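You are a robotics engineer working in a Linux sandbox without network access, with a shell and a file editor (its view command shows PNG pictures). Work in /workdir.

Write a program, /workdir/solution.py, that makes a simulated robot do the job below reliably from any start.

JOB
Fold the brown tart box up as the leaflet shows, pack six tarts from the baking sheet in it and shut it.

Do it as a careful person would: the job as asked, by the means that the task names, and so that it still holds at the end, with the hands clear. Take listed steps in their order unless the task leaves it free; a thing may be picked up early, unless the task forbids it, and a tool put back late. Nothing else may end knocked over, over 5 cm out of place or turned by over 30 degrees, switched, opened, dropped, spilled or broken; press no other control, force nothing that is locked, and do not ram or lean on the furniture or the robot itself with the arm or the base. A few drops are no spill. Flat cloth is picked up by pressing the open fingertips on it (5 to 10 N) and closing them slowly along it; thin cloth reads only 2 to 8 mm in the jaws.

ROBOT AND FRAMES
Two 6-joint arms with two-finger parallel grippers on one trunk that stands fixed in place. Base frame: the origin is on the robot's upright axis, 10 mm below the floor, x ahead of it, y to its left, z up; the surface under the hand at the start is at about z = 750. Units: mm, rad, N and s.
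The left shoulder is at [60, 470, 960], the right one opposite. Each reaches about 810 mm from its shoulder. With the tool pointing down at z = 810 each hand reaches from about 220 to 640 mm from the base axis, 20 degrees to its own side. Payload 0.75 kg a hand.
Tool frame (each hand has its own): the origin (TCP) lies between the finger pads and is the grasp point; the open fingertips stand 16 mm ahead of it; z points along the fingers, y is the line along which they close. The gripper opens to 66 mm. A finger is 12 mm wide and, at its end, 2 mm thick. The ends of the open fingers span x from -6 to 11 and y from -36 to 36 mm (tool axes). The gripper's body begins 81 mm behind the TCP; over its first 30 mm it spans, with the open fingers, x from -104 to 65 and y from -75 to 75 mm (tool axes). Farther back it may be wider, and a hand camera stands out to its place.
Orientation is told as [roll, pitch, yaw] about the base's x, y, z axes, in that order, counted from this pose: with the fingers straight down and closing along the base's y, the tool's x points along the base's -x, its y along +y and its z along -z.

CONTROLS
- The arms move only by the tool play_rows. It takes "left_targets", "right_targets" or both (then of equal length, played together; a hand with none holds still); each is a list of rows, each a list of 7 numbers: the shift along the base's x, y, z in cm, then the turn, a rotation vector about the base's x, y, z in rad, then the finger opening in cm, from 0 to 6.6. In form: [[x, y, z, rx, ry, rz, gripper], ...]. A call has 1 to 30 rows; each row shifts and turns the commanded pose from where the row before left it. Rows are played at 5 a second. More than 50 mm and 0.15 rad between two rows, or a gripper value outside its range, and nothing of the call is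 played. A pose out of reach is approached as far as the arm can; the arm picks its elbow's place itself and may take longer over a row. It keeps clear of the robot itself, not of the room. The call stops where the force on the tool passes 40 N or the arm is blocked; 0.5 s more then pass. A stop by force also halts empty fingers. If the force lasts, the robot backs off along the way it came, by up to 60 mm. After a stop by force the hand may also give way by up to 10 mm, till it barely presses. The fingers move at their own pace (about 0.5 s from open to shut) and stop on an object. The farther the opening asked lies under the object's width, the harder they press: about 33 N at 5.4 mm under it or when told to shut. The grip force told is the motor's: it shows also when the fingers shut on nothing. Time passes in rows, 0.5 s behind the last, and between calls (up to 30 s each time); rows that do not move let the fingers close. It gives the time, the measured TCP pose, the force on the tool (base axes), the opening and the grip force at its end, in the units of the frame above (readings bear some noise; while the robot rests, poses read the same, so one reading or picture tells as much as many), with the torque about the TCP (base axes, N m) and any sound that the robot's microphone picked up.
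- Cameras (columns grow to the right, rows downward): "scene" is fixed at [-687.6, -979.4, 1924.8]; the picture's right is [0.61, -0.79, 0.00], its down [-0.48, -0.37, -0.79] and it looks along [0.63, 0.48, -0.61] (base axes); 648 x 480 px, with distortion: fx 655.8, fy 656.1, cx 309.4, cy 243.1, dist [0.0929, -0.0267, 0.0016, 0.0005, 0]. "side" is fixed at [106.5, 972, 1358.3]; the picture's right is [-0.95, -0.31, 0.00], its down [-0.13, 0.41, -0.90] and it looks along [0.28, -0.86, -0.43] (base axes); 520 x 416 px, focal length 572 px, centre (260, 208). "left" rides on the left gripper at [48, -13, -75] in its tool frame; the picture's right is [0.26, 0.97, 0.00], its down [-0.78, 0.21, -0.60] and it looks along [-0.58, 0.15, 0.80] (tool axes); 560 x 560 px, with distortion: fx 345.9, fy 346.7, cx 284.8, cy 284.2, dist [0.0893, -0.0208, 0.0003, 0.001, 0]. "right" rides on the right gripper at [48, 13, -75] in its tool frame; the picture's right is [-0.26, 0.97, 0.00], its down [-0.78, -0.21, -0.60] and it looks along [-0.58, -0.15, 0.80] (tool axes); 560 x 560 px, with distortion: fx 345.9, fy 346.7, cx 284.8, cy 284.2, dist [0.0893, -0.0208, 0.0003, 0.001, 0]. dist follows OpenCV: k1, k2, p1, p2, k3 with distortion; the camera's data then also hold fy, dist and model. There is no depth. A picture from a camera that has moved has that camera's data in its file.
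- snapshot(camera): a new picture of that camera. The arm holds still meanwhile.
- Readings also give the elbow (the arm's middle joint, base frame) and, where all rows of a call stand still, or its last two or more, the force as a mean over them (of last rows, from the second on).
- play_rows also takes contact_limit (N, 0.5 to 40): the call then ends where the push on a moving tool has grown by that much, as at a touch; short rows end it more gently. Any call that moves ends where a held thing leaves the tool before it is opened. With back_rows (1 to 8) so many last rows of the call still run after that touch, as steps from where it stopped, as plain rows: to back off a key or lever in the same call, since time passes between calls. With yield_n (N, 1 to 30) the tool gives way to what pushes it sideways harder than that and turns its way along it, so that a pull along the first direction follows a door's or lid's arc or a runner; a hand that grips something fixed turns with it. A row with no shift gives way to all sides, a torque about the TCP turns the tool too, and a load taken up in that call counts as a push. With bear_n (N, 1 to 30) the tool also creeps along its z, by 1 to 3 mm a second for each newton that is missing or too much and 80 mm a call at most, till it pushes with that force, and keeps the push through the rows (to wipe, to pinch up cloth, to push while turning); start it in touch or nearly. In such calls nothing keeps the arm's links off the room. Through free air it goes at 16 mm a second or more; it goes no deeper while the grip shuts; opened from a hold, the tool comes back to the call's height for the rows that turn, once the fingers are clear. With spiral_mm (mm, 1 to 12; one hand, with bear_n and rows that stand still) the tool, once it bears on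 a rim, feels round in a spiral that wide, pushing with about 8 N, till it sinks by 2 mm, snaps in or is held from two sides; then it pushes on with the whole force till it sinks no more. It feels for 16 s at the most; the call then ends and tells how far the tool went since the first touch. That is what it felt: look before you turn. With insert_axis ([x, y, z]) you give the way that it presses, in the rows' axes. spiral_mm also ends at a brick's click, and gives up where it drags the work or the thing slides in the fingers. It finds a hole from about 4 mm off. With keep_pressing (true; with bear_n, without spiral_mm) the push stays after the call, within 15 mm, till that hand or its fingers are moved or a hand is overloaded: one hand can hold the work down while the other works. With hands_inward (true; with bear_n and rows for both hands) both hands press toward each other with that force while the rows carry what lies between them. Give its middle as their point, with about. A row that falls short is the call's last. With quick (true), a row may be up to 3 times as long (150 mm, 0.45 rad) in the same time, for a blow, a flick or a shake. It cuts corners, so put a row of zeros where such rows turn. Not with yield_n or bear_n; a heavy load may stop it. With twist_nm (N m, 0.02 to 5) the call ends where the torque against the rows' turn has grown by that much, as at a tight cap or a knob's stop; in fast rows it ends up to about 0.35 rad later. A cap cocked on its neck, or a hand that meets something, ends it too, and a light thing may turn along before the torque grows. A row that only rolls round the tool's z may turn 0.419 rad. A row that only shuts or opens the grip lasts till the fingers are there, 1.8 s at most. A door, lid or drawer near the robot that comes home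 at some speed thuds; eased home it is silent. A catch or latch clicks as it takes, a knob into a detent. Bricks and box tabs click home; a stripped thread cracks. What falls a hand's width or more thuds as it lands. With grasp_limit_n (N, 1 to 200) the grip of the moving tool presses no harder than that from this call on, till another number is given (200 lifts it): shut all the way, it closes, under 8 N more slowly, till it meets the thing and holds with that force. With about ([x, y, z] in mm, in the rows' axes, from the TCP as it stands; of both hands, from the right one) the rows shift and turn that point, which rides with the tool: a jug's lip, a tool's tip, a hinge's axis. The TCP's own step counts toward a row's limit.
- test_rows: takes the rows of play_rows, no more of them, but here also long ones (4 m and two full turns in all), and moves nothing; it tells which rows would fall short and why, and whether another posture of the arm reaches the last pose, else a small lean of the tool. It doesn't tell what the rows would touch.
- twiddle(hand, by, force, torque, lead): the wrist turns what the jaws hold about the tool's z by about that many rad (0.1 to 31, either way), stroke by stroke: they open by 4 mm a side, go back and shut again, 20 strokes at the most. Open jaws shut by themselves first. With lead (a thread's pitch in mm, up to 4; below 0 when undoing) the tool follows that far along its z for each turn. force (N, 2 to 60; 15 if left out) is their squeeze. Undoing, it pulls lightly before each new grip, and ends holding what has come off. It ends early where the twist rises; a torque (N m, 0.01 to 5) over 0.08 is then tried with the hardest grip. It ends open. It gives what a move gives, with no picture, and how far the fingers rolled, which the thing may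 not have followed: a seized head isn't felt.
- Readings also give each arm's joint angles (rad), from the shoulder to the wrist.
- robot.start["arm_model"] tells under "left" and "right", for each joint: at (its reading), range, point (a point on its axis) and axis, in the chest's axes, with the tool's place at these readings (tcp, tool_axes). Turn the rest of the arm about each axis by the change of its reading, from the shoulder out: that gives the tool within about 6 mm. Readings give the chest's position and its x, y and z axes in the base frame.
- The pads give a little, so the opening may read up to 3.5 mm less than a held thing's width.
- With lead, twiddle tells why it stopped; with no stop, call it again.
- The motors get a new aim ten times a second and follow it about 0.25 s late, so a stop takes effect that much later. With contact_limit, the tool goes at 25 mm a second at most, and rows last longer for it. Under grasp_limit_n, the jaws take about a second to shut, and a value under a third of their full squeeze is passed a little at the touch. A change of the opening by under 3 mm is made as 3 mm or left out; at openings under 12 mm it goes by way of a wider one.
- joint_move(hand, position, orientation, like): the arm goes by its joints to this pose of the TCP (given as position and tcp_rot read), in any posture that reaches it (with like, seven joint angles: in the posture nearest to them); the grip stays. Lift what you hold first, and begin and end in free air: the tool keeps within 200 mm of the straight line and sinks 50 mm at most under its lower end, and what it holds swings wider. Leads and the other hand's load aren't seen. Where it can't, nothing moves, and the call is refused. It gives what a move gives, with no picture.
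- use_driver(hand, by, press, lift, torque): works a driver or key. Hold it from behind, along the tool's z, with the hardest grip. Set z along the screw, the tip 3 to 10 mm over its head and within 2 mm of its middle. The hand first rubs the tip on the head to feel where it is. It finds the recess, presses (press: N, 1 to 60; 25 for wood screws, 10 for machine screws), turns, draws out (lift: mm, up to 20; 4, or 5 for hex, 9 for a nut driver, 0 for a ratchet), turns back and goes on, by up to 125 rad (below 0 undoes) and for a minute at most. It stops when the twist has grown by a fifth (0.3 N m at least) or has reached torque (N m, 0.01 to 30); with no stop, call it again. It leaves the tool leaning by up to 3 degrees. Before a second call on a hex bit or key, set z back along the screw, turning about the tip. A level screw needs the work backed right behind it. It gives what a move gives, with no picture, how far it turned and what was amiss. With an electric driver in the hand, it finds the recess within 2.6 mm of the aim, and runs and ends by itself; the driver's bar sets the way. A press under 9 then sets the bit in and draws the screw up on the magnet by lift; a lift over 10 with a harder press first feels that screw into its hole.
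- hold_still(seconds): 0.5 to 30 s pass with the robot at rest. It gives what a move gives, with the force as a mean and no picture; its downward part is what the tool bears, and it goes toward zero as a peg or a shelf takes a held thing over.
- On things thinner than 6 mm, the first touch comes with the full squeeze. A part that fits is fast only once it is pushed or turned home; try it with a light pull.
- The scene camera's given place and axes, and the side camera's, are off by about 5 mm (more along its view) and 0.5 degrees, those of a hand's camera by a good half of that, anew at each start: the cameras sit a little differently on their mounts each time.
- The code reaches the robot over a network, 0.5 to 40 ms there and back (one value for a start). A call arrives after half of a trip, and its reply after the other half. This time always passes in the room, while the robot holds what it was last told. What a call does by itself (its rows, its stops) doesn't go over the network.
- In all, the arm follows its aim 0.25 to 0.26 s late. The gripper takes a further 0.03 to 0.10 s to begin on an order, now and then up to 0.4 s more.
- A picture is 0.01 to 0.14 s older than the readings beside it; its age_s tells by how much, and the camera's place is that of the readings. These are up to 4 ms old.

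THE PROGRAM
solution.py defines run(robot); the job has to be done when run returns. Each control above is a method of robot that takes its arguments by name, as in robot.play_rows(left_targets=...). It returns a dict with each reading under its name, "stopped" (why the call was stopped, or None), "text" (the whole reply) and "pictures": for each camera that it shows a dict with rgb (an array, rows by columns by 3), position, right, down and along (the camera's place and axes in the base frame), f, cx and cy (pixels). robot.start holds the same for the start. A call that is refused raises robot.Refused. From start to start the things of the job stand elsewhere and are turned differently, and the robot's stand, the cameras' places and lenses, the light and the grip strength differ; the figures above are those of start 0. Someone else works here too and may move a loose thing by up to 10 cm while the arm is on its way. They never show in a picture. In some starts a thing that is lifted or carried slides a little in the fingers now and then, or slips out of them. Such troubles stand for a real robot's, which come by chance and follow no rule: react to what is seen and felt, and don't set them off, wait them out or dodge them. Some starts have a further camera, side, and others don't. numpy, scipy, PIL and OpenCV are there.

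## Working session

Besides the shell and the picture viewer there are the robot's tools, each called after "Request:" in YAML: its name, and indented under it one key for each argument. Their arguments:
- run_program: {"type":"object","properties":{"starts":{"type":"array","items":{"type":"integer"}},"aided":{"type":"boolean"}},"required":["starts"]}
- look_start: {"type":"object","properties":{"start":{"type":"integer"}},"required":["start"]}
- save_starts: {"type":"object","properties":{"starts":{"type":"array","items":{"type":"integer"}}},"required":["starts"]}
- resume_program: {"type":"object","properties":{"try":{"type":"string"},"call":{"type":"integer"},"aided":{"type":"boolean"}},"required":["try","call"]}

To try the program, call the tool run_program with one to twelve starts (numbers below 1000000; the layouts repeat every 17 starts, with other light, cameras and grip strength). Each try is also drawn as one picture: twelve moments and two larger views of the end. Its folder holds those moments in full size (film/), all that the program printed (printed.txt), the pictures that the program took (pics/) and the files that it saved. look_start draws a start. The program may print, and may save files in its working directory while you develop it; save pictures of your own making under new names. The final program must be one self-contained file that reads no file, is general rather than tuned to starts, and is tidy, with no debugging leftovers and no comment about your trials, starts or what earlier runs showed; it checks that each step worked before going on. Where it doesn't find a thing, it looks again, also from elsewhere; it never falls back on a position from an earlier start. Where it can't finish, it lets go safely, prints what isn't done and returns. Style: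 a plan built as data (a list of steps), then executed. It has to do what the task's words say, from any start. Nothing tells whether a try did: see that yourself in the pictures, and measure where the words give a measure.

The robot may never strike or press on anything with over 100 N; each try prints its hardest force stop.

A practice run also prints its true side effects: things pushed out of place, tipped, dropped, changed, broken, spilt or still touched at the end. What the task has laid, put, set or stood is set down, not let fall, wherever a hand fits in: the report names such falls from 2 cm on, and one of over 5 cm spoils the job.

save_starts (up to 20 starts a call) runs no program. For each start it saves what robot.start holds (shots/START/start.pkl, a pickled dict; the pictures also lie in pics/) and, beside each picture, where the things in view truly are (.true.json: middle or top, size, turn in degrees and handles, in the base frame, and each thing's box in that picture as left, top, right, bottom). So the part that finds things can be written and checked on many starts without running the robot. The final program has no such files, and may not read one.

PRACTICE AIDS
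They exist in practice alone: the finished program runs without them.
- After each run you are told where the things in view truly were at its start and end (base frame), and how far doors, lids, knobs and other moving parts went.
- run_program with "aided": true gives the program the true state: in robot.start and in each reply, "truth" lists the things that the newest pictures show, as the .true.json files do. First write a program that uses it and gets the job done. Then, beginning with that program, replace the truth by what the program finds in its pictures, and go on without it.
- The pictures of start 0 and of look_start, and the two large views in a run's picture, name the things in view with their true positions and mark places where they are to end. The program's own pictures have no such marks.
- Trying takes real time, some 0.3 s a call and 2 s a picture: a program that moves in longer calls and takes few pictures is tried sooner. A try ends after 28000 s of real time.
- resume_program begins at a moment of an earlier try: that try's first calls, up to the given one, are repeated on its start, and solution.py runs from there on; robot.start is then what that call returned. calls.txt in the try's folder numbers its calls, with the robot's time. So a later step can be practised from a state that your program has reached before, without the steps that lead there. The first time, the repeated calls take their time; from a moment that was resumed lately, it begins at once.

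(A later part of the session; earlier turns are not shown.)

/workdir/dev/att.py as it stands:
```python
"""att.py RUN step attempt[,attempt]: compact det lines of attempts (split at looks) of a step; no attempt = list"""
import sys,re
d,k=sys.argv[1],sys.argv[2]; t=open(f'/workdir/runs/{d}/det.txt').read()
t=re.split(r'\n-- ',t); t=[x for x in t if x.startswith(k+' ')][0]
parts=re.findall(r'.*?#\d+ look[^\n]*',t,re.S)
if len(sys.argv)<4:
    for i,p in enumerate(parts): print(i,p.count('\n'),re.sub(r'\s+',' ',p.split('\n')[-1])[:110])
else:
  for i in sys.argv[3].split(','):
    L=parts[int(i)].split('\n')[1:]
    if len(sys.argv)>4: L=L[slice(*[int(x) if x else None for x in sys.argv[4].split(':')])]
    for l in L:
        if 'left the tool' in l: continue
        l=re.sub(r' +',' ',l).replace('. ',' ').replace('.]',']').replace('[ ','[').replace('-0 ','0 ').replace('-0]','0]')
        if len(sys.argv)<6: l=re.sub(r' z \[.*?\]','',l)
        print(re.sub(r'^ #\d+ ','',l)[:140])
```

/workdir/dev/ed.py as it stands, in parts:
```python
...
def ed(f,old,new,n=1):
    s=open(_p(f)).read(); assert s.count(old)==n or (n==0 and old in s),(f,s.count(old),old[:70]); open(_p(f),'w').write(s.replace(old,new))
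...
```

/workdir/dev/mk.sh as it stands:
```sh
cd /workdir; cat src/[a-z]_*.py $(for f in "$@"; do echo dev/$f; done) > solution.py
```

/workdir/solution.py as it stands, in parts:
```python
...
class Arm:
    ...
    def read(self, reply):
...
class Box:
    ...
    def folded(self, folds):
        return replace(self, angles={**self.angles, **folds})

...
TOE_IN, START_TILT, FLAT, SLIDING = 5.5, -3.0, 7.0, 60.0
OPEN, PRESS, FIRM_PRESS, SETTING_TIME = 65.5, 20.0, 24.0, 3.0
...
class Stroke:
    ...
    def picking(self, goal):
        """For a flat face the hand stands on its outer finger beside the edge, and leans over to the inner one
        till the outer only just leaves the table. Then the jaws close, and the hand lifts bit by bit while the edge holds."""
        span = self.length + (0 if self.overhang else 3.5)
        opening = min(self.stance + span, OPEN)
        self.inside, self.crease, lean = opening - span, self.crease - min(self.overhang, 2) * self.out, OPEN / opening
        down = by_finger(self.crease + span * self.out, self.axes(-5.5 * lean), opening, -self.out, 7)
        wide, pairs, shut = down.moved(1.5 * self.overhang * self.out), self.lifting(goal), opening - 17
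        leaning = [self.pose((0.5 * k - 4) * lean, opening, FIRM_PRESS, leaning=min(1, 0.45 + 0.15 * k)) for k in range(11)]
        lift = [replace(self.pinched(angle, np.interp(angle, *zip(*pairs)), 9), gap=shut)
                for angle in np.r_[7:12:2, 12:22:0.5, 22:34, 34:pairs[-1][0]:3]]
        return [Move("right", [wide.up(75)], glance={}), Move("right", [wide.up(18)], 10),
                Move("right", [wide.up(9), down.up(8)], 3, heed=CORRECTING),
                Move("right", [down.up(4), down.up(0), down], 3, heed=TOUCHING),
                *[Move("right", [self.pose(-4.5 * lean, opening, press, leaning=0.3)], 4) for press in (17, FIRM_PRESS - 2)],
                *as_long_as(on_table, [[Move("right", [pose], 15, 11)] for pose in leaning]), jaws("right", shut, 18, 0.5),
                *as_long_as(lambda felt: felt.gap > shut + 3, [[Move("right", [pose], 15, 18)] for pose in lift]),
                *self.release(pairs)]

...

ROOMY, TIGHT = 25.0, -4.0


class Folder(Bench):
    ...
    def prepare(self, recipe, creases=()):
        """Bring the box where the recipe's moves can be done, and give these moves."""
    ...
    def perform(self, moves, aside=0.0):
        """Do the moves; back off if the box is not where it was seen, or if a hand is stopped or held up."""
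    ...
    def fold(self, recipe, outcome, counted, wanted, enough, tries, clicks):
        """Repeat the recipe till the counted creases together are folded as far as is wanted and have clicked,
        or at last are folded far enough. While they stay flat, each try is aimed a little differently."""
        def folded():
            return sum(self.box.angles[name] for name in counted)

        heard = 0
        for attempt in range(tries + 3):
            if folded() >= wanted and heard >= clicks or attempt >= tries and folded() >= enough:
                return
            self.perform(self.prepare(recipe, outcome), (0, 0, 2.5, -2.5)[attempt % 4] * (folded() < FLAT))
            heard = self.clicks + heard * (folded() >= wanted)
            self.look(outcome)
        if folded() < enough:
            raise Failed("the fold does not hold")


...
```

```bash
cd /workdir && cat src/a_arm.py src/e_bench.py; cat dev/r8.py dev/v8.py dev/x8.py dev/r2.py
```

```text
import contextlib
import copy
import itertools
import re
from dataclasses import dataclass, field, replace

import cv2
import numpy as np
from scipy.optimize import least_squares
from scipy.spatial.distance import cdist
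from scipy.spatial.transform import Rotation

X, Y, Z = np.eye(3)
DOWN = np.diag([-1.0, 1.0, -1.0])
HANDS = ("left", "right")


class Failed(Exception):
    """A step could not be done."""


class Stopped(Exception):
    """The robot ended a move early."""


class Unreachable(Exception):
    """No posture of the arm gives the pose."""


def vec(*values):
    return np.array(values, float)


def cos(degrees):
    return np.cos(np.radians(degrees))


def sin(degrees):
    return np.sin(np.radians(degrees))


def heading(degrees):
    return vec(cos(degrees), sin(degrees), 0)


def spin(rotation_vector):
    return cv2.Rodrigues(np.asarray(rotation_vector, float))[0]


def turn(axis, degrees):
    return spin(np.radians(degrees) * axis)


def rotation_vector(matrix):
    return Rotation.from_matrix(matrix).as_rotvec()


def unit(vectors):
    return vectors / np.linalg.norm(vectors, axis=-1, keepdims=True)


def camera_axes(picture):
    return Rotation.from_matrix(np.c_[picture["right"], picture["down"], picture["along"]]).as_matrix()


def tool(yaw, tilt=0.0, toward=0.0):
    """Tool axes: the hand camera looks toward `yaw`; the fingers lean by `tilt` to point toward `toward`."""
    return turn(heading(toward - 90), tilt) @ turn(Z, yaw) @ DOWN


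@dataclass
class Pose:
    """The point between the fingertips, the tool axes, the opening, and a force to bear with at `lever` along y."""
    p: np.ndarray
    R: np.ndarray
    gap: float
    force: np.ndarray = field(default_factory=lambda: np.zeros(3))
    lever: float = 0.0

    def moved(self, way, **changes):
        return replace(self, p=self.p + way, **changes)

    def up(self, height, **changes):
        return self.moved(height * Z, force=np.zeros(3), **changes)

    def back(self, distance):
        return self.moved(-distance * self.R[:, 2])

    def fingertips(self):
        return self.p + np.outer((-0.5, 0.5), self.gap * self.R[:, 1])


# ---------------------------------------------------------------- the arms

UPPER_ARM, FOREARM, WRIST_TO_TCP, TCP_TO_TIPS = vec(59.55, 0, 300), 300.0, 199.8, 16.0
JOINT_RANGE = np.array([[-3.05, 3.05], [-1.81, 1.22], [0.04, 3.1], [-3.05, 3.05], [-1.83, 2.19], [-3.05, 3.05]])
JOINT_STIFFNESS = vec(65, 330, 300, 15, 55, 15)
JOINT_FRICTION = vec(3.5, 12, 7, 15, 6, 15) / 1000
USUAL_POSTURE = vec(0, 0, 1, 0, 1, 0)
ROBOT_FRONT, ROBOT_DECK = 174.0, 850.0


class Arm:
    """Kinematics of one arm, with its calibration and a model of its sag and friction."""

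    def __init__(self, name):
        self.name = name
        self.side = 1.0 if name == "right" else -1.0
        self.shoulder = vec(60, -470 * self.side, 960)
        self.errors = np.zeros(15)
        self.offsets, self.shift = self.errors[:6], self.errors[6:9]
        self.direction, self.travel, self.trim = np.zeros(6), np.zeros(6), 0.0
        self.lag = np.c_[np.zeros(6), vec(0, 0.003, 0.002, 0.04, 0.02, 0), -JOINT_FRICTION, np.zeros(6)]
        spreads = ((0, 0), (0.002, 0.001), (0.004, 0.002), (0.03, 0.01), (0.02, 0.005), (0, 0))
        self.lag_covariance = np.array([np.diag([0.006, sag, 0.004, load]) ** 2 for sag, load in spreads])

    def links(self, q):
        """Points on the six joint axes, the axes, the TCP and the tool axes."""
        waist = spin(self.side * q[0] * Z)
        upper = waist @ spin(q[1] * Y)
        fore = upper @ spin(q[2] * Y)
        rolled = fore @ spin(self.side * q[3] * Z)
        R = rolled @ spin(q[4] * Y) @ spin(self.side * q[5] * Z)
        elbow = self.shoulder + upper @ UPPER_ARM
        wrist = elbow + FOREARM * fore[:, 2]
        points = np.array([self.shoulder, self.shoulder, elbow, wrist, wrist, wrist])
        axes = np.array([self.side * Z, waist[:, 1], waist[:, 1], self.side * fore[:, 2], rolled[:, 1],
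                         self.side * R[:, 2]])
        return points, axes, wrist + WRIST_TO_TCP * R[:, 2], R

    def joints(self, tcp, R, near):
        wrist = tcp - WRIST_TO_TCP * R[:, 2] - self.shoulder
        upper, crank = np.linalg.norm(UPPER_ARM), np.arctan2(UPPER_ARM[0], UPPER_ARM[2])
        cosine = (wrist @ wrist - upper ** 2 - FOREARM ** 2) / (2 * upper * FOREARM)
        if abs(cosine) > 1:
            raise Unreachable
        bend, waist = np.arccos(cosine), np.arctan2(wrist[1], wrist[0])
        shoulder = (np.arctan2(np.hypot(wrist[0], wrist[1]), wrist[2]) - crank
                    - np.arctan2(FOREARM * np.sin(bend), upper + FOREARM * cosine))
        M = (spin(waist * Z) @ spin((shoulder + bend + crank) * Y)).T @ R
        options = []
        for flip in (1, -1):
            q = vec(self.side * waist, shoulder, bend + crank,
                    self.side * np.arctan2(flip * M[1, 2], flip * M[0, 2]), flip * np.arccos(np.clip(M[2, 2], -1, 1)),
                    self.side * np.arctan2(flip * M[2, 1], -flip * M[2, 0]))
            if (q > JOINT_RANGE[:, 0]).all() and (q < JOINT_RANGE[:, 1]).all():
                options.append(q)
        if not options:
            raise Unreachable
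        return min(options, key=lambda q: np.abs(q - near) @ [1, 1, 1, 2, 1, 1])

    def solve(self, pose, near):
        """The joint readings at which the fingertips truly stand at the pose."""
        return self.joints(pose.p - TCP_TO_TIPS * pose.R[:, 2] - self.shift, pose.R, near) - self.offsets

    def ease(self, q):
        """Roughly how many mm the hand may still move before it is out of reach or the wrist has to flip."""
        q = q + self.offsets
        stretch = np.linalg.norm(self.links(q)[0][3] - self.shoulder)
        return min(2 * (598 - stretch), stretch - 215, 200 * (abs(q[4]) - 0.2),
                   200 * (q - JOINT_RANGE[:, 0]).min() - 10, 200 * (JOINT_RANGE[:, 1] - q).min() - 10)

    def tips(self, q=None):
        _, _, tcp, R = self.links((self.q if q is None else q) + self.offsets)
        return Pose(tcp + self.shift + TCP_TO_TIPS * R[:, 2], R, self.gap)

    def camera(self, q, errors=None):
        """The hand camera's true place and axes, given the errors of the joints, the shoulder and the mount."""
        errors = self.errors if errors is None else errors
        _, _, tcp, R = self.links(q + errors[:6])
        return tcp + errors[6:9] + R @ (self.mount[0] + errors[9:12]), R @ spin(errors[12:]) @ self.mount[1]

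    def find_mount(self, picture):
        _, _, tcp, R = self.links(self.q)
        self.mount = (picture["position"] - tcp) @ R, R.T @ camera_axes(picture)

    def read(self, reply):
        q = np.array(reply[self.name + "_joint angles"])[[0, 1, 3, 4, 5, 6]]
        points, axes, tcp, _ = self.links(q)
        jacobian = np.cross(axes, tcp - points)[:3].T
        finer = np.linalg.lstsq(jacobian, reply[self.name + "_position"] - tcp, rcond=0.05)[0]
        self.q = q + np.r_[np.clip(finer, -0.001, 0.001), 0, 0, 0]
        self.gap = reply[self.name + "_finger_gap"]
        self.grip = reply[self.name + "_gripper_force"]
        self.force = np.array(reply[self.name + "_ft_force"])

    def lag_terms(self, q, direction):
        points, axes, _, R = self.links(q)
        shoulder, elbow, wrist = points[1:4]
        centres = np.array([0.3 * shoulder + 0.7 * elbow, 0.65 * elbow + 0.35 * wrist, 0.17 * elbow + 0.83 * wrist,
                            wrist + R @ vec(0, 0, 47), wrist + R @ vec(10, 0, 105)])
        carried = np.triu(np.ones((6, 5)), -1) * vec(0.79, 0.32, 0.41, 0.115, 0.59)
        arms = carried @ centres - carried.sum(1)[:, None] * points
        weight = 9.81e-3 * (arms[:, 0] * axes[:, 1] - arms[:, 1] * axes[:, 0])
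        return np.c_[np.ones(6), weight, direction, direction * (np.abs(weight) - [0, 6, 3, 0, 0, 0])]

    def command(self, q, pose):
        """The TCP pose to ask for, so that the soft joints come to q and bear with the pose's force."""
        step, self.planned = q - self.planned, q
        self.travel = np.where(step * self.direction >= 0, self.travel, 0) + np.abs(step)
        self.direction = np.clip(self.direction + step / 0.002, -1, 1)
        direction = self.direction.copy()
        if pose.force[2] < -3:
            direction[1] = 0.6 + 0.4 * direction[1]
        points, axes, tcp, R = self.links(q)
        torque = np.cross(axes, tcp + R @ vec(0, pose.lever, TCP_TO_TIPS) - points) @ pose.force * (1 + self.trim) / 1000
        self.asked = q - (self.lag_terms(q, direction) * self.lag).sum(1) + torque / JOINT_STIFFNESS
        return self.links(self.asked)[2:]

    def lose_track(self):
        """Reckon the commanded pose from the readings, as at the start or after a stop."""
        self.planned, self.goal, self.anchored, self.direction = self.q, self.tips(), False, np.zeros(6)
        self.aim = self.command(self.q, self.goal)

    def regulate(self):
        """Trim a firm press by what the motors tell, so that it is neither too slight nor near the force stop."""
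        press = -self.goal.force[2]
        change = min(max(press - self.force[2], 0), max(29, press + 6) - np.linalg.norm(self.force))
        self.trim = np.clip(self.trim + change / press, -0.5, 0.4) if press > 15 else 0.0

    def learn(self):
        """Refine sag and friction from where a move through free air has come to rest."""
        for j, terms in enumerate(self.lag_terms(self.q, self.direction)):
            miss = self.q[j] - self.asked[j] - self.lag[j] @ terms
            if self.travel[j] > 0.03 and abs(miss) < 0.08:
                spread = self.lag_covariance[j] @ terms
                gain = spread / (terms @ spread + 0.002 ** 2)
                self.lag[j] += gain * miss
                self.lag_covariance[j] -= np.outer(gain, spread)

    def line(self, start, goal, q, speed):
        """Joint postures and poses, one for each row, along the straight way from start to goal."""
        swing = rotation_vector(goal.R @ start.R.T)
        rows = int(max(np.linalg.norm(goal.p - start.p), 100 * np.linalg.norm(swing), abs(goal.gap - start.gap) / 2,
                       np.linalg.norm(goal.force - start.force)) / speed) + 1
        path = []
        for t in np.arange(1, rows + 1) / rows:
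            pose = Pose(start.p + t * (goal.p - start.p), spin(t * swing) @ start.R, start.gap + t * (goal.gap - start.gap),
                        start.force + t * (goal.force - start.force), start.lever + t * (goal.lever - start.lever))
            before, q = q, self.solve(pose, q)
            parts = int(np.abs(q - before).max() / 0.15) + 1
            path += [(before + (q - before) * (k + 1) / parts, pose) for k in range(parts)]
        return path


class Mover:
    """Plays paths on the robot and keeps track of what each arm was last told."""

    def __init__(self, robot):
        self.robot = robot
        self.arms, self.clicks = {name: Arm(name) for name in HANDS}, 0
        self.take(robot.start)
        for arm in self.arms.values():
            arm.lose_track()

    def take(self, reply):
        """Note the readings and the sounds; give the reason why the call was cut short, if it was."""
        self.reply = reply
        self.clicks += sum(line.count("click") for line in reply["text"].splitlines() if line.startswith("heard"))
        reason = reply.get("stopped") or ("the arm fell short" if "out of reach" in reply["text"] else "")
        for arm in self.arms.values():
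            arm.read(reply)
            if reason:
                arm.lose_track()
        return reason

    def wait(self, seconds):
        if reason := self.take(self.robot.hold_still(seconds=seconds)):
            raise Stopped(reason)

    def anchor(self, arm):
        """Make the commanded pose a known one, a little above where the hand is in free air."""
        tcp, R = arm.links(arm.q)[2:]
        with contextlib.suppress(self.robot.Refused):
            self.take(self.robot.joint_move(hand=arm.name, position=(tcp + 15 * Z).tolist(),
                                            orientation=Rotation.from_matrix(R @ DOWN).as_euler("xyz").tolist(),
                                            like=np.insert(arm.q, 2, 0).tolist()))
            arm.aim, arm.planned, arm.goal, arm.anchored = (tcp + 15 * Z, R), arm.q, arm.tips(), True

    def play(self, arm, path, holding=False, **options):
        """Play the path; unless something is being carried, go on where the robot merely misses a thing in the jaws."""
        rows, places = [], []
        for place, (q, pose) in enumerate(path):
            aim = arm.command(q, pose)
            shift, swing = aim[0] - arm.aim[0], rotation_vector(aim[1] @ arm.aim[1].T)
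            parts = int(max(np.linalg.norm(shift) / 48, np.linalg.norm(swing) / 0.145)) + 1
            rows += [np.r_[shift / 10 / parts, swing / parts, np.clip(pose.gap, 0, 66) / 10].tolist()] * parts
            places += [place] * parts
            arm.aim, arm.goal = aim, pose
        for first in range(0, len(rows), 30):
            if reason := self.take(self.robot.play_rows(**{arm.name + "_targets": rows[first:first + 30]}, **options)):
                if holding or "left the tool" not in reason:
                    raise Stopped(reason)
                row = re.search(r"in row (\d+)", self.reply["text"])
                done = min(first + (int(row.group(1)) if row else 30), len(rows))
                rest = path[places[done - 1]:]
                return self.play(arm, arm.line(arm.goal, rest[0][1], arm.q, 5) + rest[1:], **options)
        arm.regulate()

    def glide(self, arm, *poses, speed=6, **options):
        """Go through the poses in straight lines, by `speed` mm a row."""
        path, start = [(arm.planned, None)], arm.goal
        for pose in poses:
            path += arm.line(start, pose, path[-1][0], speed)
            start = pose
        self.play(arm, path[1:], **options)

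    def swing(self, arm, route, pose):
        """Go through free air along the postures of the route, the last of which gives the pose."""
        postures = route[:1]
        for q in route[1:]:
            way = np.linalg.norm(arm.tips(q).p - arm.tips(postures[-1]).p)
            postures += list(np.linspace(postures[-1], q, int(max(np.abs(q - postures[-1]).max() / 0.13, way / 35)) + 2))[1:]
        postures.insert(-1, 0.3 * postures[-2] + 0.7 * postures[-1])
        self.play(arm, [(q, pose) for q in postures[1:]])
        arm.learn()


# ---------------------------------------------------------------- moving among things

def block(*spans):
    return np.array(list(itertools.product(*(np.linspace(a, b, int((b - a) / 40) + 2) for a, b in spans))))


HAND_BODY = np.r_[block((-30, 30), (-75, 75), (-151, -97)), block((-106, -40), (-22, 22), (-151, -104)),
                  block((40, 65), (-25, 25), (-111, -84)), block((-30, 30), (-32, 32), (-246, -190))]


def hand_points(pose):
    return pose.p + np.r_[HAND_BODY, finger(pose.gap, 1, step=36), finger(pose.gap, -1, step=36)] @ pose.R.T


def aimed(place, target, yaw):
    """An open hand at the place whose camera has the target in clear view."""
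    way = unit(target - 50 * heading(yaw) - place)
    return Pose(place, tool(yaw, np.degrees(np.arccos(-way[2])), np.degrees(np.arctan2(way[1], way[0]))), 66)


class Bench(Mover):
    """The robot at its table: it knows the room and the box, and finds ways clear of them."""

    def __init__(self, robot):
        super().__init__(robot)
        self.left, self.right = self.arms["left"], self.arms["right"]
        self.room, self.box, self.first_views = Room(745.0), None, {}
        for arm in self.arms.values():
            picture = self.robot.snapshot(camera=arm.name)["pictures"][arm.name]
            arm.find_mount(picture)
            self.first_views[arm.name] = View(picture, arm)
            self.anchor(arm)

    def other(self, arm):
        return self.left if arm is self.right else self.right

    def clearance(self, arm, q, gap, over_sheet=SHEET_HEIGHT):
        """How far the hand is from the things on the table and from the robot's own deck."""
        _, _, tcp, R = arm.links(q)
        as_read = hand_points(Pose(tcp + TCP_TO_TIPS * R[:, 2], R, gap))
        return min(self.room.clearance(hand_points(replace(arm.tips(q), gap=gap)), over_sheet),
                   np.maximum(as_read[:, 0] - ROBOT_FRONT, as_read[:, 2] - ROBOT_DECK).min(),
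                   np.maximum(np.hypot(*(as_read - arm.shoulder).T[:2]) - 105, as_read[:, 2] - 1030).min())

    def free_air(self, arm, q):
        points = hand_points(arm.tips(q))
        gaps = [self.clearance(arm, q, arm.gap), points[:, 2].min() - self.room.level - 10,
                cdist(points, hand_points(self.other(arm).tips())).min() - 20]
        if self.box:
            card = self.box.cloud()
            gaps.append(np.maximum(cdist(points[:, :2], card[:, :2]) - 20, points[:, 2:] - card[:, 2]).min())
        return min(gaps)

    def travel(self, arm, pose, near=USUAL_POSTURE):
        """Go to the pose by the joints, with the arm raised on the way as far as is needed."""
        if not arm.anchored:
            self.anchor(arm)
        start, goal = arm.planned, arm.solve(pose, near)
        wanted = min(25, self.free_air(arm, start), self.free_air(arm, goal)) - 3
        routes = []
        for lift in (0, 0.1, 0.2, 0.35, 0.5):
            raised = [np.clip(q - lift * vec(0, 1, 0.3, 0, 0, 0), *JOINT_RANGE.T) for q in (start, goal)] if lift else []
            route = [start, *raised, goal]
            room = min(self.free_air(arm, q) for a, b in zip(route, route[1:])
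                       for q in np.linspace(a, b, int(np.abs(b - a) @ [12, 12, 10, 4, 4, 2]) + 2))
            routes.append((room, -lift, route))
            if room >= wanted:
                break
        self.swing(arm, max(routes)[2], pose)

    def park(self, arm):
        pose = Pose(vec(300, -400 * arm.side, self.room.level + 260), tool(20 * arm.side), 66)
        if np.linalg.norm(arm.goal.p - pose.p) > 40:
            self.travel(arm, pose)

    def back_off(self):
        """Let go, and lift both hands clear of whatever they are at."""
        for _, arm in itertools.product(range(4), (self.right, self.left)):
            here = arm.tips()
            if here.p[2] < self.room.level + 170:
                eased = here.up(4, gap=min(arm.gap + 8, 66))
                clear, arm.anchored = eased.back(45).up(15, gap=max(eased.gap, 40)), False
                with contextlib.suppress(Stopped, Unreachable):
                    self.glide(arm, eased, clear, clear.up(max(self.room.level + 190 - clear.p[2], 0)),
                               speed=10, grasp_limit_n=200)

    def picture(self, arm):
        self.take(self.robot.hold_still(seconds=0.5))
        return View(self.robot.snapshot(camera=arm.name)["pictures"][arm.name], arm)

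    def views_from(self, arm, poses):
        for pose in poses:
            try:
                self.travel(arm, pose)
                yield self.picture(arm)
            except Stopped:
                self.back_off()

    def foreseen(self, arm, pose):
        """The edges of the box that the camera would have in view from the pose."""
        view = copy.copy(self.first_views[arm.name])
        view.eye, view.axes = arm.camera(arm.solve(pose, USUAL_POSTURE))
        return view.edges(self.box, 1)

    def comfortable(self, arm, pose):
        try:
            q = arm.solve(pose, USUAL_POSTURE)
        except Unreachable:
            return False
        return arm.ease(q) > 10 and self.free_air(arm, q) > 20

    # ------------------------------------------------------------ the first look round

    def overviews(self, arm):
        places = {"right": ((230, -250, 0), (330, -520, 80), (240, -480, 0), (370, -90, -90), (260, -60, 10)),
                  "left": ((330, 420, -70), (250, 300, 0), (270, 100, 0), (400, 120, 50))}
        return [Pose(vec(x, y, self.room.level + 290), tool(yaw), 66) for x, y, yaw in places[arm.name]]

    def calibration_poses(self, arm, count):
        """Poses as unlike each other as can be, from which much of the blank's outline is seen."""
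        options = []
        for x, y, height, yaw in itertools.product((250, 340, 430), range(-550, 351, 100), (130, 250), range(-135, 136, 45)):
            place = vec(x, y, self.room.level + height)
            along = np.clip(0.6 * self.box.local(place)[1], -200, 90)
            pose = aimed(place, self.box.origin + along * heading(self.box.yaw + 90), yaw)
            if pose.R[2, 2] < -cos(48) and self.comfortable(arm, pose):
                q = arm.solve(pose, USUAL_POSTURE)
                if abs(q[3]) < 1.6 and abs(q[5]) < 2.2 and looseness(self.foreseen(arm, pose).slope).trace() < 2.5:
                    options.append((q * [3, 1.5, 1.5, 1.5, 1.5, 1], pose))
        chosen = options[:1]
        while len(chosen) < min(count, len(options)):
            chosen.append(max(options, key=lambda option: min(np.linalg.norm(option[0] - q) for q, _ in chosen)))
        return [pose for _, pose in sorted(chosen, key=lambda option: option[0][5])]

    def find_blank(self, views):
        """The best of the places at which the pictures may show the flat blank."""
        places = [(merit(place, [view]), place) for view in views
                  for place in likely_places(Box(vec(350, -200, self.room.level), 0), view) if sight_blank(view, place)]
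        if not places:
            raise Failed("the flat box is not to be seen")
        return max(places, key=lambda place: place[0])[1]

    def survey(self):
        """Look round, and once more if the pictures do not agree, as when a thing has been moved meanwhile."""
        with contextlib.suppress(Failed):
            return self.look_round()
        self.look_round()

    def look_round(self):
        """Find the blank, calibrate both arms on its outline, and map the table."""
        views, sightings, self.box = [], [], None
        for arm in (self.right, self.left):
            self.park(self.other(arm))
            first = list(self.views_from(arm, self.overviews(arm)))
            self.box = self.box or self.find_blank(first)
            for view in itertools.chain(first, self.views_from(arm, self.calibration_poses(arm, 9))):
                views.append(view)
                if sighting := sight_blank(view, self.box):
                    sightings.append(sighting)
                    self.box, _ = calibrate(self.arms, self.box, sightings)
        for reach in (12, 4):
            sightings = [sighting for view in views if (sighting := sight_blank(view, self.box, reach))]
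            self.box, misfits = calibrate(self.arms, self.box, sightings)
        dbg('survey', self.box.origin, round(self.box.yaw, 1), [sum(s.view.arm is a for s in sightings) for a in (self.right, self.left)], np.sort(misfits)[-4:])  # DEV
        if min(sum(each.view.arm is arm for each in sightings) for arm in self.arms.values()) < 6 or misfits.max() > 15:
            raise Failed("the pictures of the flat box do not agree")
        for view in views:
            view.eye, view.axes = view.arm.camera(view.q)
        room = Room(self.box.origin[2])
        room.chart(views, self.box)
        self.room = room

V={}
def on_table2(felt):
    lower, upper = np.sort(np.array(felt.fingertips)[..., 2]).T
    return upper[-1] - lower[-1] > (V.get('hi',3.2) if lower[-1] > lower.min() + V.get('rise',0.4) else V.get('lo',1.6))
def picking(self, goal):
        span = self.length + (0 if self.overhang else 3.5)
        opening = min(V.get('stance',self.stance) + span, OPEN); sq=V.get('sq',18); P=V.get('press',FIRM_PRESS)
        self.inside, self.crease, lean = opening - span, self.crease - min(self.overhang, 2) * self.out, OPEN / opening
        down = by_finger(self.crease + span * self.out, self.axes(-5.5 * lean), opening, -self.out, 7)
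        wide, pairs, shut = down.moved(1.5 * self.overhang * self.out), self.lifting(goal), opening - 17
        leaning = [self.pose((0.5 * k - 4) * lean, opening, FIRM_PRESS, leaning=min(1, 0.45 + 0.15 * k)) for k in range(11)]
        lift = [replace(self.pinched(angle, np.interp(angle, *zip(*pairs)), 9), gap=shut)
                for angle in np.r_[7:12:2, 12:22:0.5, 22:34, 34:pairs[-1][0]:3]]
        lift=[replace(p,force=p.force*P/FIRM_PRESS-V.get('push',0)*self.out) for p in lift]
        return [Move("right", [wide.up(75)], glance={}), Move("right", [wide.up(18)], 10),
                Move("right", [wide.up(9), down.up(8)], 3, heed=CORRECTING),
                Move("right", [down.up(4), down.up(0), down], 3, heed=TOUCHING),
                *[Move("right", [self.pose(-4.5 * lean, opening, press, leaning=0.3)], 4) for press in (17, FIRM_PRESS - 2)],
                *as_long_as(on_table2, [[Move("right", [pose], 15, 11)] for pose in leaning]), jaws("right", shut, V.get('sq0',sq), 0.5),
                *as_long_as(lambda felt: felt.gap > shut + 3, [[Move("right", [pose], 15, sq)] for pose in lift]),
                *self.release(pairs)]
Stroke.picking=picking
def experiment(m):
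    for name,goal,st,variants in (("near wing",168,48,VARIANTS),("flap",100,26,FLAP_VARIANTS)):
        for v in variants:
            V.clear(); V.update(v); dbg('VARIANT',name,v)
            m.perform(m.prepare(lambda a:fold_face({**a,name:0},name,goal,st),{})); m.look({name:20})
            if m.robot.truth[name]['now']>1: break
PLAN[14:]=[Step(PLAN[14].name,experiment)]
WORKER=Packer
def run(robot): dev_run(robot)
_n=max(int(d[:3]) for d in os.listdir('/workdir/runs') if os.path.exists(f'/workdir/runs/{d}/film.png'))
_v=[{'sq':26},{'push':7},{'stance':5},{'sq':200,'push':4}][(_n-83)%4]
VARIANTS=FLAP_VARIANTS=[_v]*3
import re,glob,sys
for d in sorted(glob.glob('/workdir/runs/*'))[-int(sys.argv[1]):]:
  for p in open(d+'/det.txt').read().split('VARIANT ')[1:]:
    ab='NW' if p.startswith('near') else 'flap'
    R=[r for r in re.findall(r' r(\d+) .*? e \[ *(\S+).*? z \[ *(\S+) +(\S+) *\] F \[ *(\S+) +(\S+) +(\S+) *\] g (\d+)/(\d+) (\d+)([^\n]*)',p) if 17<=int(r[0])<62]
    A=[int(a) for r in R for a in re.findall(ab+r'=(\d+)',r[10])]; r=R[max(len(R)-3,0)] if R else None
    print(d[14:],p.split('\n')[0],*([f"z{float(R[0][2]):.1f} g{R[0][7]}..{r[7]}/{r[9]} F{r[4]}{r[5]} {r[6]}"] if R else []),'max',max(A,default=0),re.findall(ab+r'=-?\d+\((-?\d+)\)',p)[-1:],'STOP'*('40 N' in p))
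def run(robot): dev_run(robot)
```

```bash
cd /workdir && cat src/z_dev.py dev/s.sh dev/pick.py; python3 dev/pick.py 082 NW,FW,NS,FS,flap 3 | head -80
```

```text
# ---------------------------------------------------------------- DEV ONLY
import os, pickle, time, traceback, builtins
np.set_printoptions(precision=1, suppress=True, linewidth=200)
def short(n):
    if not n.startswith('brown'): return n
    return n[15:].replace('left','far').replace('right','near').replace('lid ','') or 'floor'
def abbr(k): return {'front wall':'c1','wall top':'c2','inner wall':'c3','back wall':'c4'}.get(k) or (''.join(w[0] for w in k.split()).upper() if ' ' in k else k)
class Logger:
    def __init__(s,robot):
        s._r=robot; s.start=robot.start; s.Refused=robot.Refused; s._f=open('log.pkl','wb'); s.n=0; s.truth={}; s.old={}; s._put('start',{},robot.start)
    def _put(s,name,kw,o):
        for t in o.get('truth',[]): s.truth[short(t['name'])]=t
        s.tarts=[t for t in o.get('truth',[]) if t['name']=='tart']
        for l in o['text'].split('\n') if name not in ('start','snapshot') else []:
            if l and not l.startswith(('left_','right_','clock','chest','right joints','left joints','stops so')): dbg(f'#{s.n} TEXT',l[:130])
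        e={k:v for k,v in o.items() if k not in('pictures','text')}
        e['pictures']={c:{**p,'rgb':cv2.imencode('.jpg',p['rgb'],[1,97,cv2.IMWRITE_JPEG_SAMPLING_FACTOR,cv2.IMWRITE_JPEG_SAMPLING_FACTOR_444])[1]} for c,p in o.get('pictures',{}).items()}
        pickle.dump((name,kw,e),s._f); s._f.flush()
    def __getattr__(s,name):
        def f(**kw):
            s.n+=1
            o=getattr(s._r,name)(**kw); s._put(name,kw,o); return o
        return f
    def state(s):
        if 'floor' not in s.truth: return ''
        b=s.truth['floor']; now={k:round(t['now']) for k,t in s.truth.items() if 'now' in t}; now['box']=(*map(int,b['centre'][:2]),round((b['yaw'])%360-180))+((b['tilt'],) if b['tilt'] else ()); old=s.old; s.old=now
        return ' '.join(f"{abbr(k)}={v}".replace(' ','') for k,v in now.items() if old.get(k,0)!=v)
_dbg=open('dbg.txt','w')
def dbg(*a): _dbg.write(' '.join(map(str,a))+'\n'); _dbg.flush()
def true_box(T,z):
    b=T['floor']; box=Box(vec(*b['centre'][:2],z),b['yaw']%360-180)
    for k in PANELS: box.angles[k]=T.get(k,{}).get('now',0.0)
    return box
_det=open('det.txt','w')
_dbg0=dbg
def det(*a): _det.write(' '.join(map(str,a))+'\n'); _det.flush()
def dbg(*a): _dbg0(*a); det(*a)
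def _off(s,box):
    if 'floor' not in s.robot.truth: return ''
    B=true_box(s.robot.truth,box.origin[2]); return f"off {B.local(box.origin)[:2].round()} {box.yaw-B.yaw:.0f}"
def _report(s,box,views,creases):
    T=s.robot.truth; tr=lambda k:T.get(k,{}).get('now',0.0); s.robot.state()
    dbg(f'#{s.robot.n} look',box.origin[:2].round(),round(box.yaw),'%.0f/%.0f'%agreement(box,views),s.off(box),*[f"{abbr(k)}={box.angles[k]:.0f}"+(f"({tr(k):.0f})" if T else '') for k in CREASES if k in creases or T and abs(box.angles[k]-tr(k))>6])
def _show(s,a,move,felt):
    n=s.number; t=a.tips(); R=turn(Z,s.box.yaw)
    if move.poses or move.gap is not None: det(f"   #{s.robot.n} {a.name[0]}{n}",s.box.local(t.p).round(),'e',felt.miss.round(),'z',np.sort(felt.fingertips[-1][:,2]),'F',(a.force@R).round(),f'g {a.gap:.0f}/{a.goal.gap:.0f} {a.grip:.0f}',s.robot.state(),*(['O',felt.offset] if any(move.heed) else []))
Folder.off,Folder.report,Folder.show=_off,_report,_show
def save_state(m,k):
    pickle.dump(dict(n=m.robot.n,k=k,next=PLAN[min(k,len(PLAN)-1)].name,box=(m.box.origin,m.box.yaw,m.box.angles),room={a:np.float16(b) if a[:4]=='from' else b for a,b in vars(m.room).items() if a!='grid'},
      arms={h:(a.errors,a.lag,a.lag_covariance) for h,a in m.arms.items()},truth=m.robot.truth),open(f'state{k}.pkl','wb'))
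def load_state(m,S):
    m.box=Box(*S['box']); m.room=Room(S['room']['level']); vars(m.room).update({a:np.float32(b) if a[:4]=='from' else b for a,b in S['room'].items()})
    for h,a in m.arms.items(): a.errors[:],a.lag,a.lag_covariance=S['arms'][h]
def dev_run(robot,last=99):
    import glob
    first=0; L=Logger(robot); S=None
    if robot.start['clock']>1:
        key=np.r_[robot.start['left_position'],robot.start['right_position'],robot.start['clock']]
        d,f=min((np.abs(np.load(f)-key)@[1,1,1,1,1,1,.01],f) for f in glob.glob('/workdir/runs/*/key*.npy'))
        S=pickle.load(open(f.replace('key','state').replace('npy','pkl'),'rb')); first=S['k']; L.n=S['n']; L.truth={**S['truth'],**L.truth}; dbg('resumed',f[14:],round(d,1)); pickle.dump(S,open('first.pkl','wb')); pickle.dump(S,open('state1.pkl','wb'))
    m=WORKER(L); t0=time.time(); c0=time.process_time()
    if S:
        load_state(m,S)
        if 'next' in S: first=[s.name for s in PLAN].index(S['next'])
        names=[s.name for s in PLAN[:first]]
        if 'take the tray as locked' in names: m.lock(LOCKED_TRAY)
        if 'pack six tarts' in names: m.empty=False
    for k,step in list(enumerate(PLAN))[first:last+1]:
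        dbg(f'-- {k} {step.name} #{L.n} t={m.reply["clock"]:.0f}')
        try: step.action(m,*step.details)
        except Failed as e: dbg('FAILED',e); break
        save_state(m,k+1); np.save(f'key{k+1}.npy',np.r_[m.reply['left_position'],m.reply['right_position'],m.reply['clock']])
    dbg(f'end #{L.n} t={m.reply["clock"]:.0f} real {time.time()-t0:.0f} cpu {time.process_time()-c0:.0f}')
def _rt(s,tarts):
    o=''
    if s.robot.tarts:
        B=true_box(s.robot.truth,s.robot.truth['floor']['foot_top_z'][0])
        o=' '.join('(%.0f,%.0f,%.0f%s)'%(*B.local(np.array(t['centre'])),f",T{t['tilt']}" if t['tilt'] else '') for t in s.robot.tarts if within_walls(B.local(np.array(t['centre'])))>0 or t['tilt'])
    dbg(f'#{s.robot.n} tarts',len(tarts)); det('   in',*[s.box.local(t)[:2].round() for t in tarts],'|',*[f'{x*100:.0f}' for x in SCORES],'| true',o)
Packer.report_tarts=_rt
WORKER=Packer
cd /workdir; python3 dev/sum.py ${1:--} ${2:-1} ${3:-99} | sed 's/ OFF([^)]*)//g; s/mv([^)]*)/mv/g; s/^\([0-9]*\)#[0-9]*:/[\1]/; s/ real.*//' | tr '\n' ' ' | sed 's/== /\n/g; s/c2=//g; s/ c3=/\//g' | cut -c1-${4:-900}; echo
import re,glob,sys
for d in sorted(glob.glob(f'/workdir/runs/{sys.argv[1]}_start*')):
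    t=open(d+'/det.txt').read(); o=[]
    for x in re.split(r'\n-- ',t):
        name=re.match(r'\d+ fold the (far|near)? ?(side|wing|flap)',x)
        if not name: continue
        ab={'flap':'flap'}.get(name[2]) or (name[1][0]+name[2][0]).upper()
        if ab not in sys.argv[2].split(','): continue
        last=0; k=0
        for p in re.findall(r'.*?#\d+ look[^\n]*',x,re.S):
            R=re.findall(r' e \[ *(\S+).*? z \[ *(\S+) +(\S+) *\] F \[ *(\S+) +(\S+) +(\S+) *\] g (\d+)/48 (\d+)([^\n]*)',p)
            if R and last<1 and k<int(sys.argv[3]):
                k+=1; A=[int(a) for r in R for a in re.findall(ab+r'=(\d+)',r[8])]; r=R[max(len(R)-2,0)]
                o.append(f"{ab}:z{float(R[0][1]):.1f} g{R[0][6]}/{r[7]} Fx{float(r[3]):.0f} z{float(r[5]):.0f} >{max(A,default=0)}")
            m=re.search(ab+r'=-?\d+\((-?\d+)\)',p.split('\n')[-1]); last=int(m[1]) if m else last
    print(d[-2:],' | '.join(o))
19 FS:z-0.1 g63/15 Fx11 z24 >23 | NS:z0.9 g61/16 Fx-12 z24 >22 | FW:z0.7 g63/17 Fx10 z26 >17 | NW:z0.5 g62/18 Fx-13 z27 >24 | flap:z0.2 g64/17 Fx7 z23 >27
23 FS:z1.3 g61/15 Fx11 z26 >18 | NS:z0.6 g61/14 Fx-10 z24 >20 | FW:z0.5 g60/14 Fx14 z25 >20 | NW:z0.3 g62/16 Fx-13 z24 >13 | NW:z0.1 g60/16 Fx-13 z26 >16 | NW:z-1.1 g51/6 Fx-5 z23 >0 | flap:z-0.2 g61/16 Fx9 z22 >28
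24 FS:z0.0 g62/18 Fx14 z24 >21 | NS:z1.3 g62/14 Fx-13 z27 >19 | FW:z-0.0 g61/17 Fx13 z22 >25 | NW:z0.3 g62/14 Fx-12 z25 >16 | flap:z-0.7 g63/5 Fx8 z16 >29
27 FS:z0.1 g60/15 Fx16 z23 >23 | NS:z0.3 g61/16 Fx-12 z24 >20 | FW:z0.4 g59/16 Fx15 z23 >28 | NW:z0.1 g62/16 Fx-14 z26 >27 | flap:z0.4 g61/16 Fx-4 z25 >23
28 FS:z-0.1 g60/15 Fx13 z22 >24 | NS:z0.8 g60/13 Fx-11 z25 >20 | FW:z-0.2 g62/16 Fx6 z25 >29 | NW:z0.9 g59/15 Fx-7 z26 >13 | NW:z0.3 g59/2 Fx0 z22 >12 | NW:z0.5 g61/14 Fx-6 z27 >12
29 FS:z0.4 g63/17 Fx16 z25 >18 | NS:z0.6 g62/16 Fx-14 z25 >20 | FW:z1.0 g62/15 Fx17 z23 >26 | NW:z1.0 g61/16 Fx-11 z25 >13 | NW:z1.1 g60/15 Fx-11 z25 >13 | NW:z1.3 g62/16 Fx-11 z27 >14
30 FS:z0.5 g58/16 Fx16 z22 >24 | NS:z0.4 g63/15 Fx-11 z25 >24 | FW:z0.4 g60/15 Fx15 z22 >30 | NW:z1.5 g63/16 Fx-10 z27 >11 | NW:z0.8 g65/12 Fx-13 z23 >29 | flap:z0.8 g64/0 Fx-5 z24 >11 | flap:z0.6 g61/16 Fx-6 z25 >13 | flap:z-0.1 g49/2 Fx0 z26 >0
32 FS:z0.5 g57/13 Fx12 z24 >16 | NS:z0.7 g61/13 Fx-11 z26 >20 | FW:z0.1 g61/14 Fx14 z21 >31 | NW:z-0.0 g62/15 Fx-11 z28 >32 | flap:z1.1 g60/13 Fx-8 z25 >12 | flap:z1.2 g61/13 Fx-8 z28 >20
33 FS:z-0.0 g57/8 Fx10 z18 >41 | NS:z0.5 g63/16 Fx-10 z27 >19 | FW:z-0.1 g62/15 Fx11 z23 >29 | NW:z0.4 g64/12 Fx-14 z22 >33 | flap:z0.4 g62/16 Fx-4 z27 >22
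34 FS:z0.6 g61/16 Fx14 z23 >23 | NS:z1.2 g60/16 Fx-12 z25 >21 | FW:z0.7 g62/16 Fx15 z24 >26 | NW:z0.8 g62/16 Fx-13 z26 >17 | flap:z0.2 g62/16 Fx3 z25 >19
35 FS:z0.3 g58/11 Fx13 z22 >21 | NS:z0.9 g61/14 Fx-12 z24 >25 | FW:z-0.3 g61/15 Fx15 z21 >29 | flap:z0.0 g63/7 Fx-3 z27 >52
43 FS:z0.0 g59/16 Fx15 z24 >24 | NS:z0.5 g63/17 Fx-12 z25 >21 | FW:z0.8 g56/17 Fx16 z24 >22 | flap:z1.3 g61/16 Fx-3 z30 >12 | flap:z0.6 g61/17 Fx-7 z28 >17
```

```bash
cd /workdir && cat dev/ed.py && cat src/b_box.py | sed -n 1,60p
```

```text
"""ed(file, old, new): exact replacement that must match once; cut(file, start, end, new)"""
import glob
def _p(f): return glob.glob(f'/workdir/src/{f}_*.py')[0] if len(f)==1 else '/workdir/'+f
def ed(f,old,new,n=1):
    s=open(_p(f)).read(); assert s.count(old)==n or (n==0 and old in s),(f,s.count(old),old[:70]); open(_p(f),'w').write(s.replace(old,new))
def cut(f,a,b,new):
    s=open(_p(f)).read(); assert s.count(a)==1,(f,s.count(a),a); i=s.index(a); j=s.index(b,i+len(a)) if b else len(s); open(_p(f),'w').write(s[:i]+new+s[j:])


# ---------------------------------------------------------------- the box

CARD = 3.0


@dataclass
class Panel:
    """A face of the flat blank: the face it hangs on, a point of that crease, the way out from it, its outline."""
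    parent: str
    crease: tuple
    outward: float
    outline: list

    @property
    def length(self):
        return max((np.array(self.outline) - self.crease) @ heading(self.outward)[:2])


def mirrored(points):
    return [(-x, y) for x, y in reversed(points)]


def blank():
    """The faces in the box's frame: x toward the far side, y toward the front, origin under the floor's middle."""
    def both(half):
        return half + mirrored(half)

    panels = {
        "floor": Panel("", (0, 0), 0, both([(106.4, -81.6), (106.4, 81.6)])),
        "front wall": Panel("floor", (0, 81.6), 90, both([(108, 81.6), (108, 132.7)])),
        "wall top": Panel("front wall", (0, 132.7), 90, both([(104.2, 132.7), (103.8, 139.4)])),
        "inner wall": Panel("wall top", (0, 139.4), 90, both([(103.8, 139.4), (101.1, 186.8)])),
        "back wall": Panel("floor", (0, -81.6), -90, both([(106.5, -132.6), (106.5, -81.6)])),
        "lid": Panel("back wall", (0, -132.6), -90, both([(102.2, -285.6), (102.2, -132.6)])),
        "flap": Panel("lid", (0, -285.6), -90, both([(85.6, -328), (97.3, -285.6)])),
    }
    for name, sign in (("far", 1), ("near", -1)):
        def place(points):
            return points if sign > 0 else mirrored(points)

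        ear = [(109.5, 78.2), (155.6, 78.2), (155.6, 116.5), (145.8, 136.1), (109.5, 136.1)]
        wing = [(102.2, -278.8), (145, -262), (145, -186), (136, -168.3), (125.2, -152.3), (112.9, -141.4), (102.2, -138.4)]
        side = [(106.4, -78.2), (157.6, -78.2), (157.6, 78.2), (106.4, 78.2)]
        panels[name + " side"] = Panel("floor", (106.4 * sign, 20 - 20 * sign), 90 - 90 * sign, place(side))
        panels[name + " front ear"] = Panel(name + " side", (106.4 * sign, 78.2), 90, place(ear))
        panels[name + " back ear"] = Panel(name + " side", (106.4 * sign, -78.2), -90,
                                           place([(x, -y) for x, y in reversed(ear)]))
        panels[name + " wing"] = Panel("lid", (102.2 * sign, -224), 90 - 90 * sign, place(wing))
    return panels


PANELS = blank()
SIDES, WINGS = ("far side", "near side"), ("far wing", "near wing")
EARS = ("far front ear", "near front ear", "far back ear", "near back ear")
LOCKED_TRAY = dict.fromkeys((*SIDES, *EARS[:2], "front wall", "wall top", "inner wall"), 90.0)
BEARING_POINTS = np.array([(x * side, y, 0) for x, y in ((100, 75), (100, -75), (30, -210)) for side in (-1, 1)])
```

```bash
cd /workdir && python3 dev/att.py 082_start29 14 0 | cut -c1-130 | head -50
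```

```text
r0 [-115 -222 80] e [1 2 2] F [6 6 -3] g 66/66 0 
 glance [0.3 -2.9] -0.1 221/237 off [5 -2] -0
r1 [-116 -223 23] e [0 1 2] F [0 2 4] g 66/66 0 
r2 [-116 -223 12] e [0 1 1] F [0 1 4] g 66/66 0 O [0.2 -1 0 ]
r3 [-116 -225 3] e [-1 0 -1] F [0 1 7] g 66/66 0 O [0.2 -1 -0.6]
r4 [-116 -225 2] e [0 0 2] F [-10 -8 26] g 66/66 0 
r5 [-116 -225 2] e [0 0 2] F [-8 -6 28] g 66/66 0 
r6 [-116 -224 2] e [0 0 2] F [-9 -9 29] g 66/66 1 
r7 [-116 -225 1] e [-1 0 1] F [-6 -4 21] g 66/66 1 
r8 [-116 -225 1] e [-1 0 0] F [-6 -6 24] g 66/66 1 
r9 [-115 -224 1] e [0 1 0] F [-5 -4 25] g 65/66 0 
r10 [-115 -224 1] e [0 1 0] F [-6 -5 23] g 65/66 0 
r17 [-114 -224 1] e [2 1 0] F [-6 -5 20] g 61/48 15 
r18 [-114 -224 3] e [0 1 0] F [-9 -3 25] g 60/48 16 NW=5
r19 [-113 -224 4] e [0 1 0] F [-10 -6 25] g 60/48 16 NW=7
r20 [-113 -224 4] e [0 1 0] F [-8 -5 24] g 60/48 15 NW=9
r21 [-113 -224 5] e [0 1 0] F [-11 -5 25] g 60/48 15 
r22 [-113 -224 5] e [0 1 0] F [-11 -6 26] g 60/48 16 NW=10
r23 [-113 -224 5] e [0 1 0] F [-10 -6 26] g 60/48 17 
r24 [-113 -224 5] e [0 1 0] F [-11 -5 26] g 60/48 16 NW=11
r25 [-113 -224 5] e [0 1 0] F [-11 -3 25] g 60/48 16 
r26 [-113 -224 6] e [0 1 0] F [-12 -4 25] g 60/48 15 NW=12
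r27 [-113 -224 6] e [0 1 -1] F [-11 -4 25] g 60/48 15 
r28 [-113 -224 6] e [0 1 0] F [-11 -4 26] g 60/48 16 
r29 [-113 -224 6] e [0 1 0] F [-11 -4 25] g 60/48 16 
r30 [-113 -224 6] e [0 1 -1] F [-11 -5 25] g 60/48 16 NW=13
r31 [-108 -225 6] e [5 0 -1] F [-4 -1 21] g 48/48 0 NW=0
r65 [-106 -225 24] e [0 0 -1] F [2 4 11] g 63/64 0 FW=93
r66 [-116 -223 79] e [0 2 1] F [6 5 -2] g 66/66 0 
#1104 look [424 -30] -4 587/626 off [4 1] 0 c2=90(81) c3=90(98) NW=1(0)
```

```bash
cd /workdir/dev && python3 - <<'EOF'
from ed import *
ed('f','opening = min(self.stance + span, OPEN)','opening = min(min(self.stance, 6) + span, OPEN)')
ed('g','''            self.perform(self.prepare(recipe, outcome), (0, 0, 2.5, -2.5)[attempt % 4] * (folded() < FLAT))
''','''            aside, firmer = MANNERS[attempt % len(MANNERS) if folded() < FLAT else 0]
            self.perform([replace(move, squeeze=min(firmer * move.squeeze, 200)) for move in self.prepare(recipe, outcome)], aside)
''')
ed('g','ROOMY, TIGHT = 25.0, -4.0\n','ROOMY, TIGHT = 25.0, -4.0\nMANNERS = ((0, 1), (0, 1), (0, 1.4), (2.5, 1.2), (-2.5, 1.2))\n')
ed('g','each try is aimed a little differently','each try is aimed and gripped a little differently')
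EOF
cd /workdir && sh dev/mk.sh r2.py && python3 -c "import ast;ast.parse(open('solution.py').read())"
```

```text
(no output)
```

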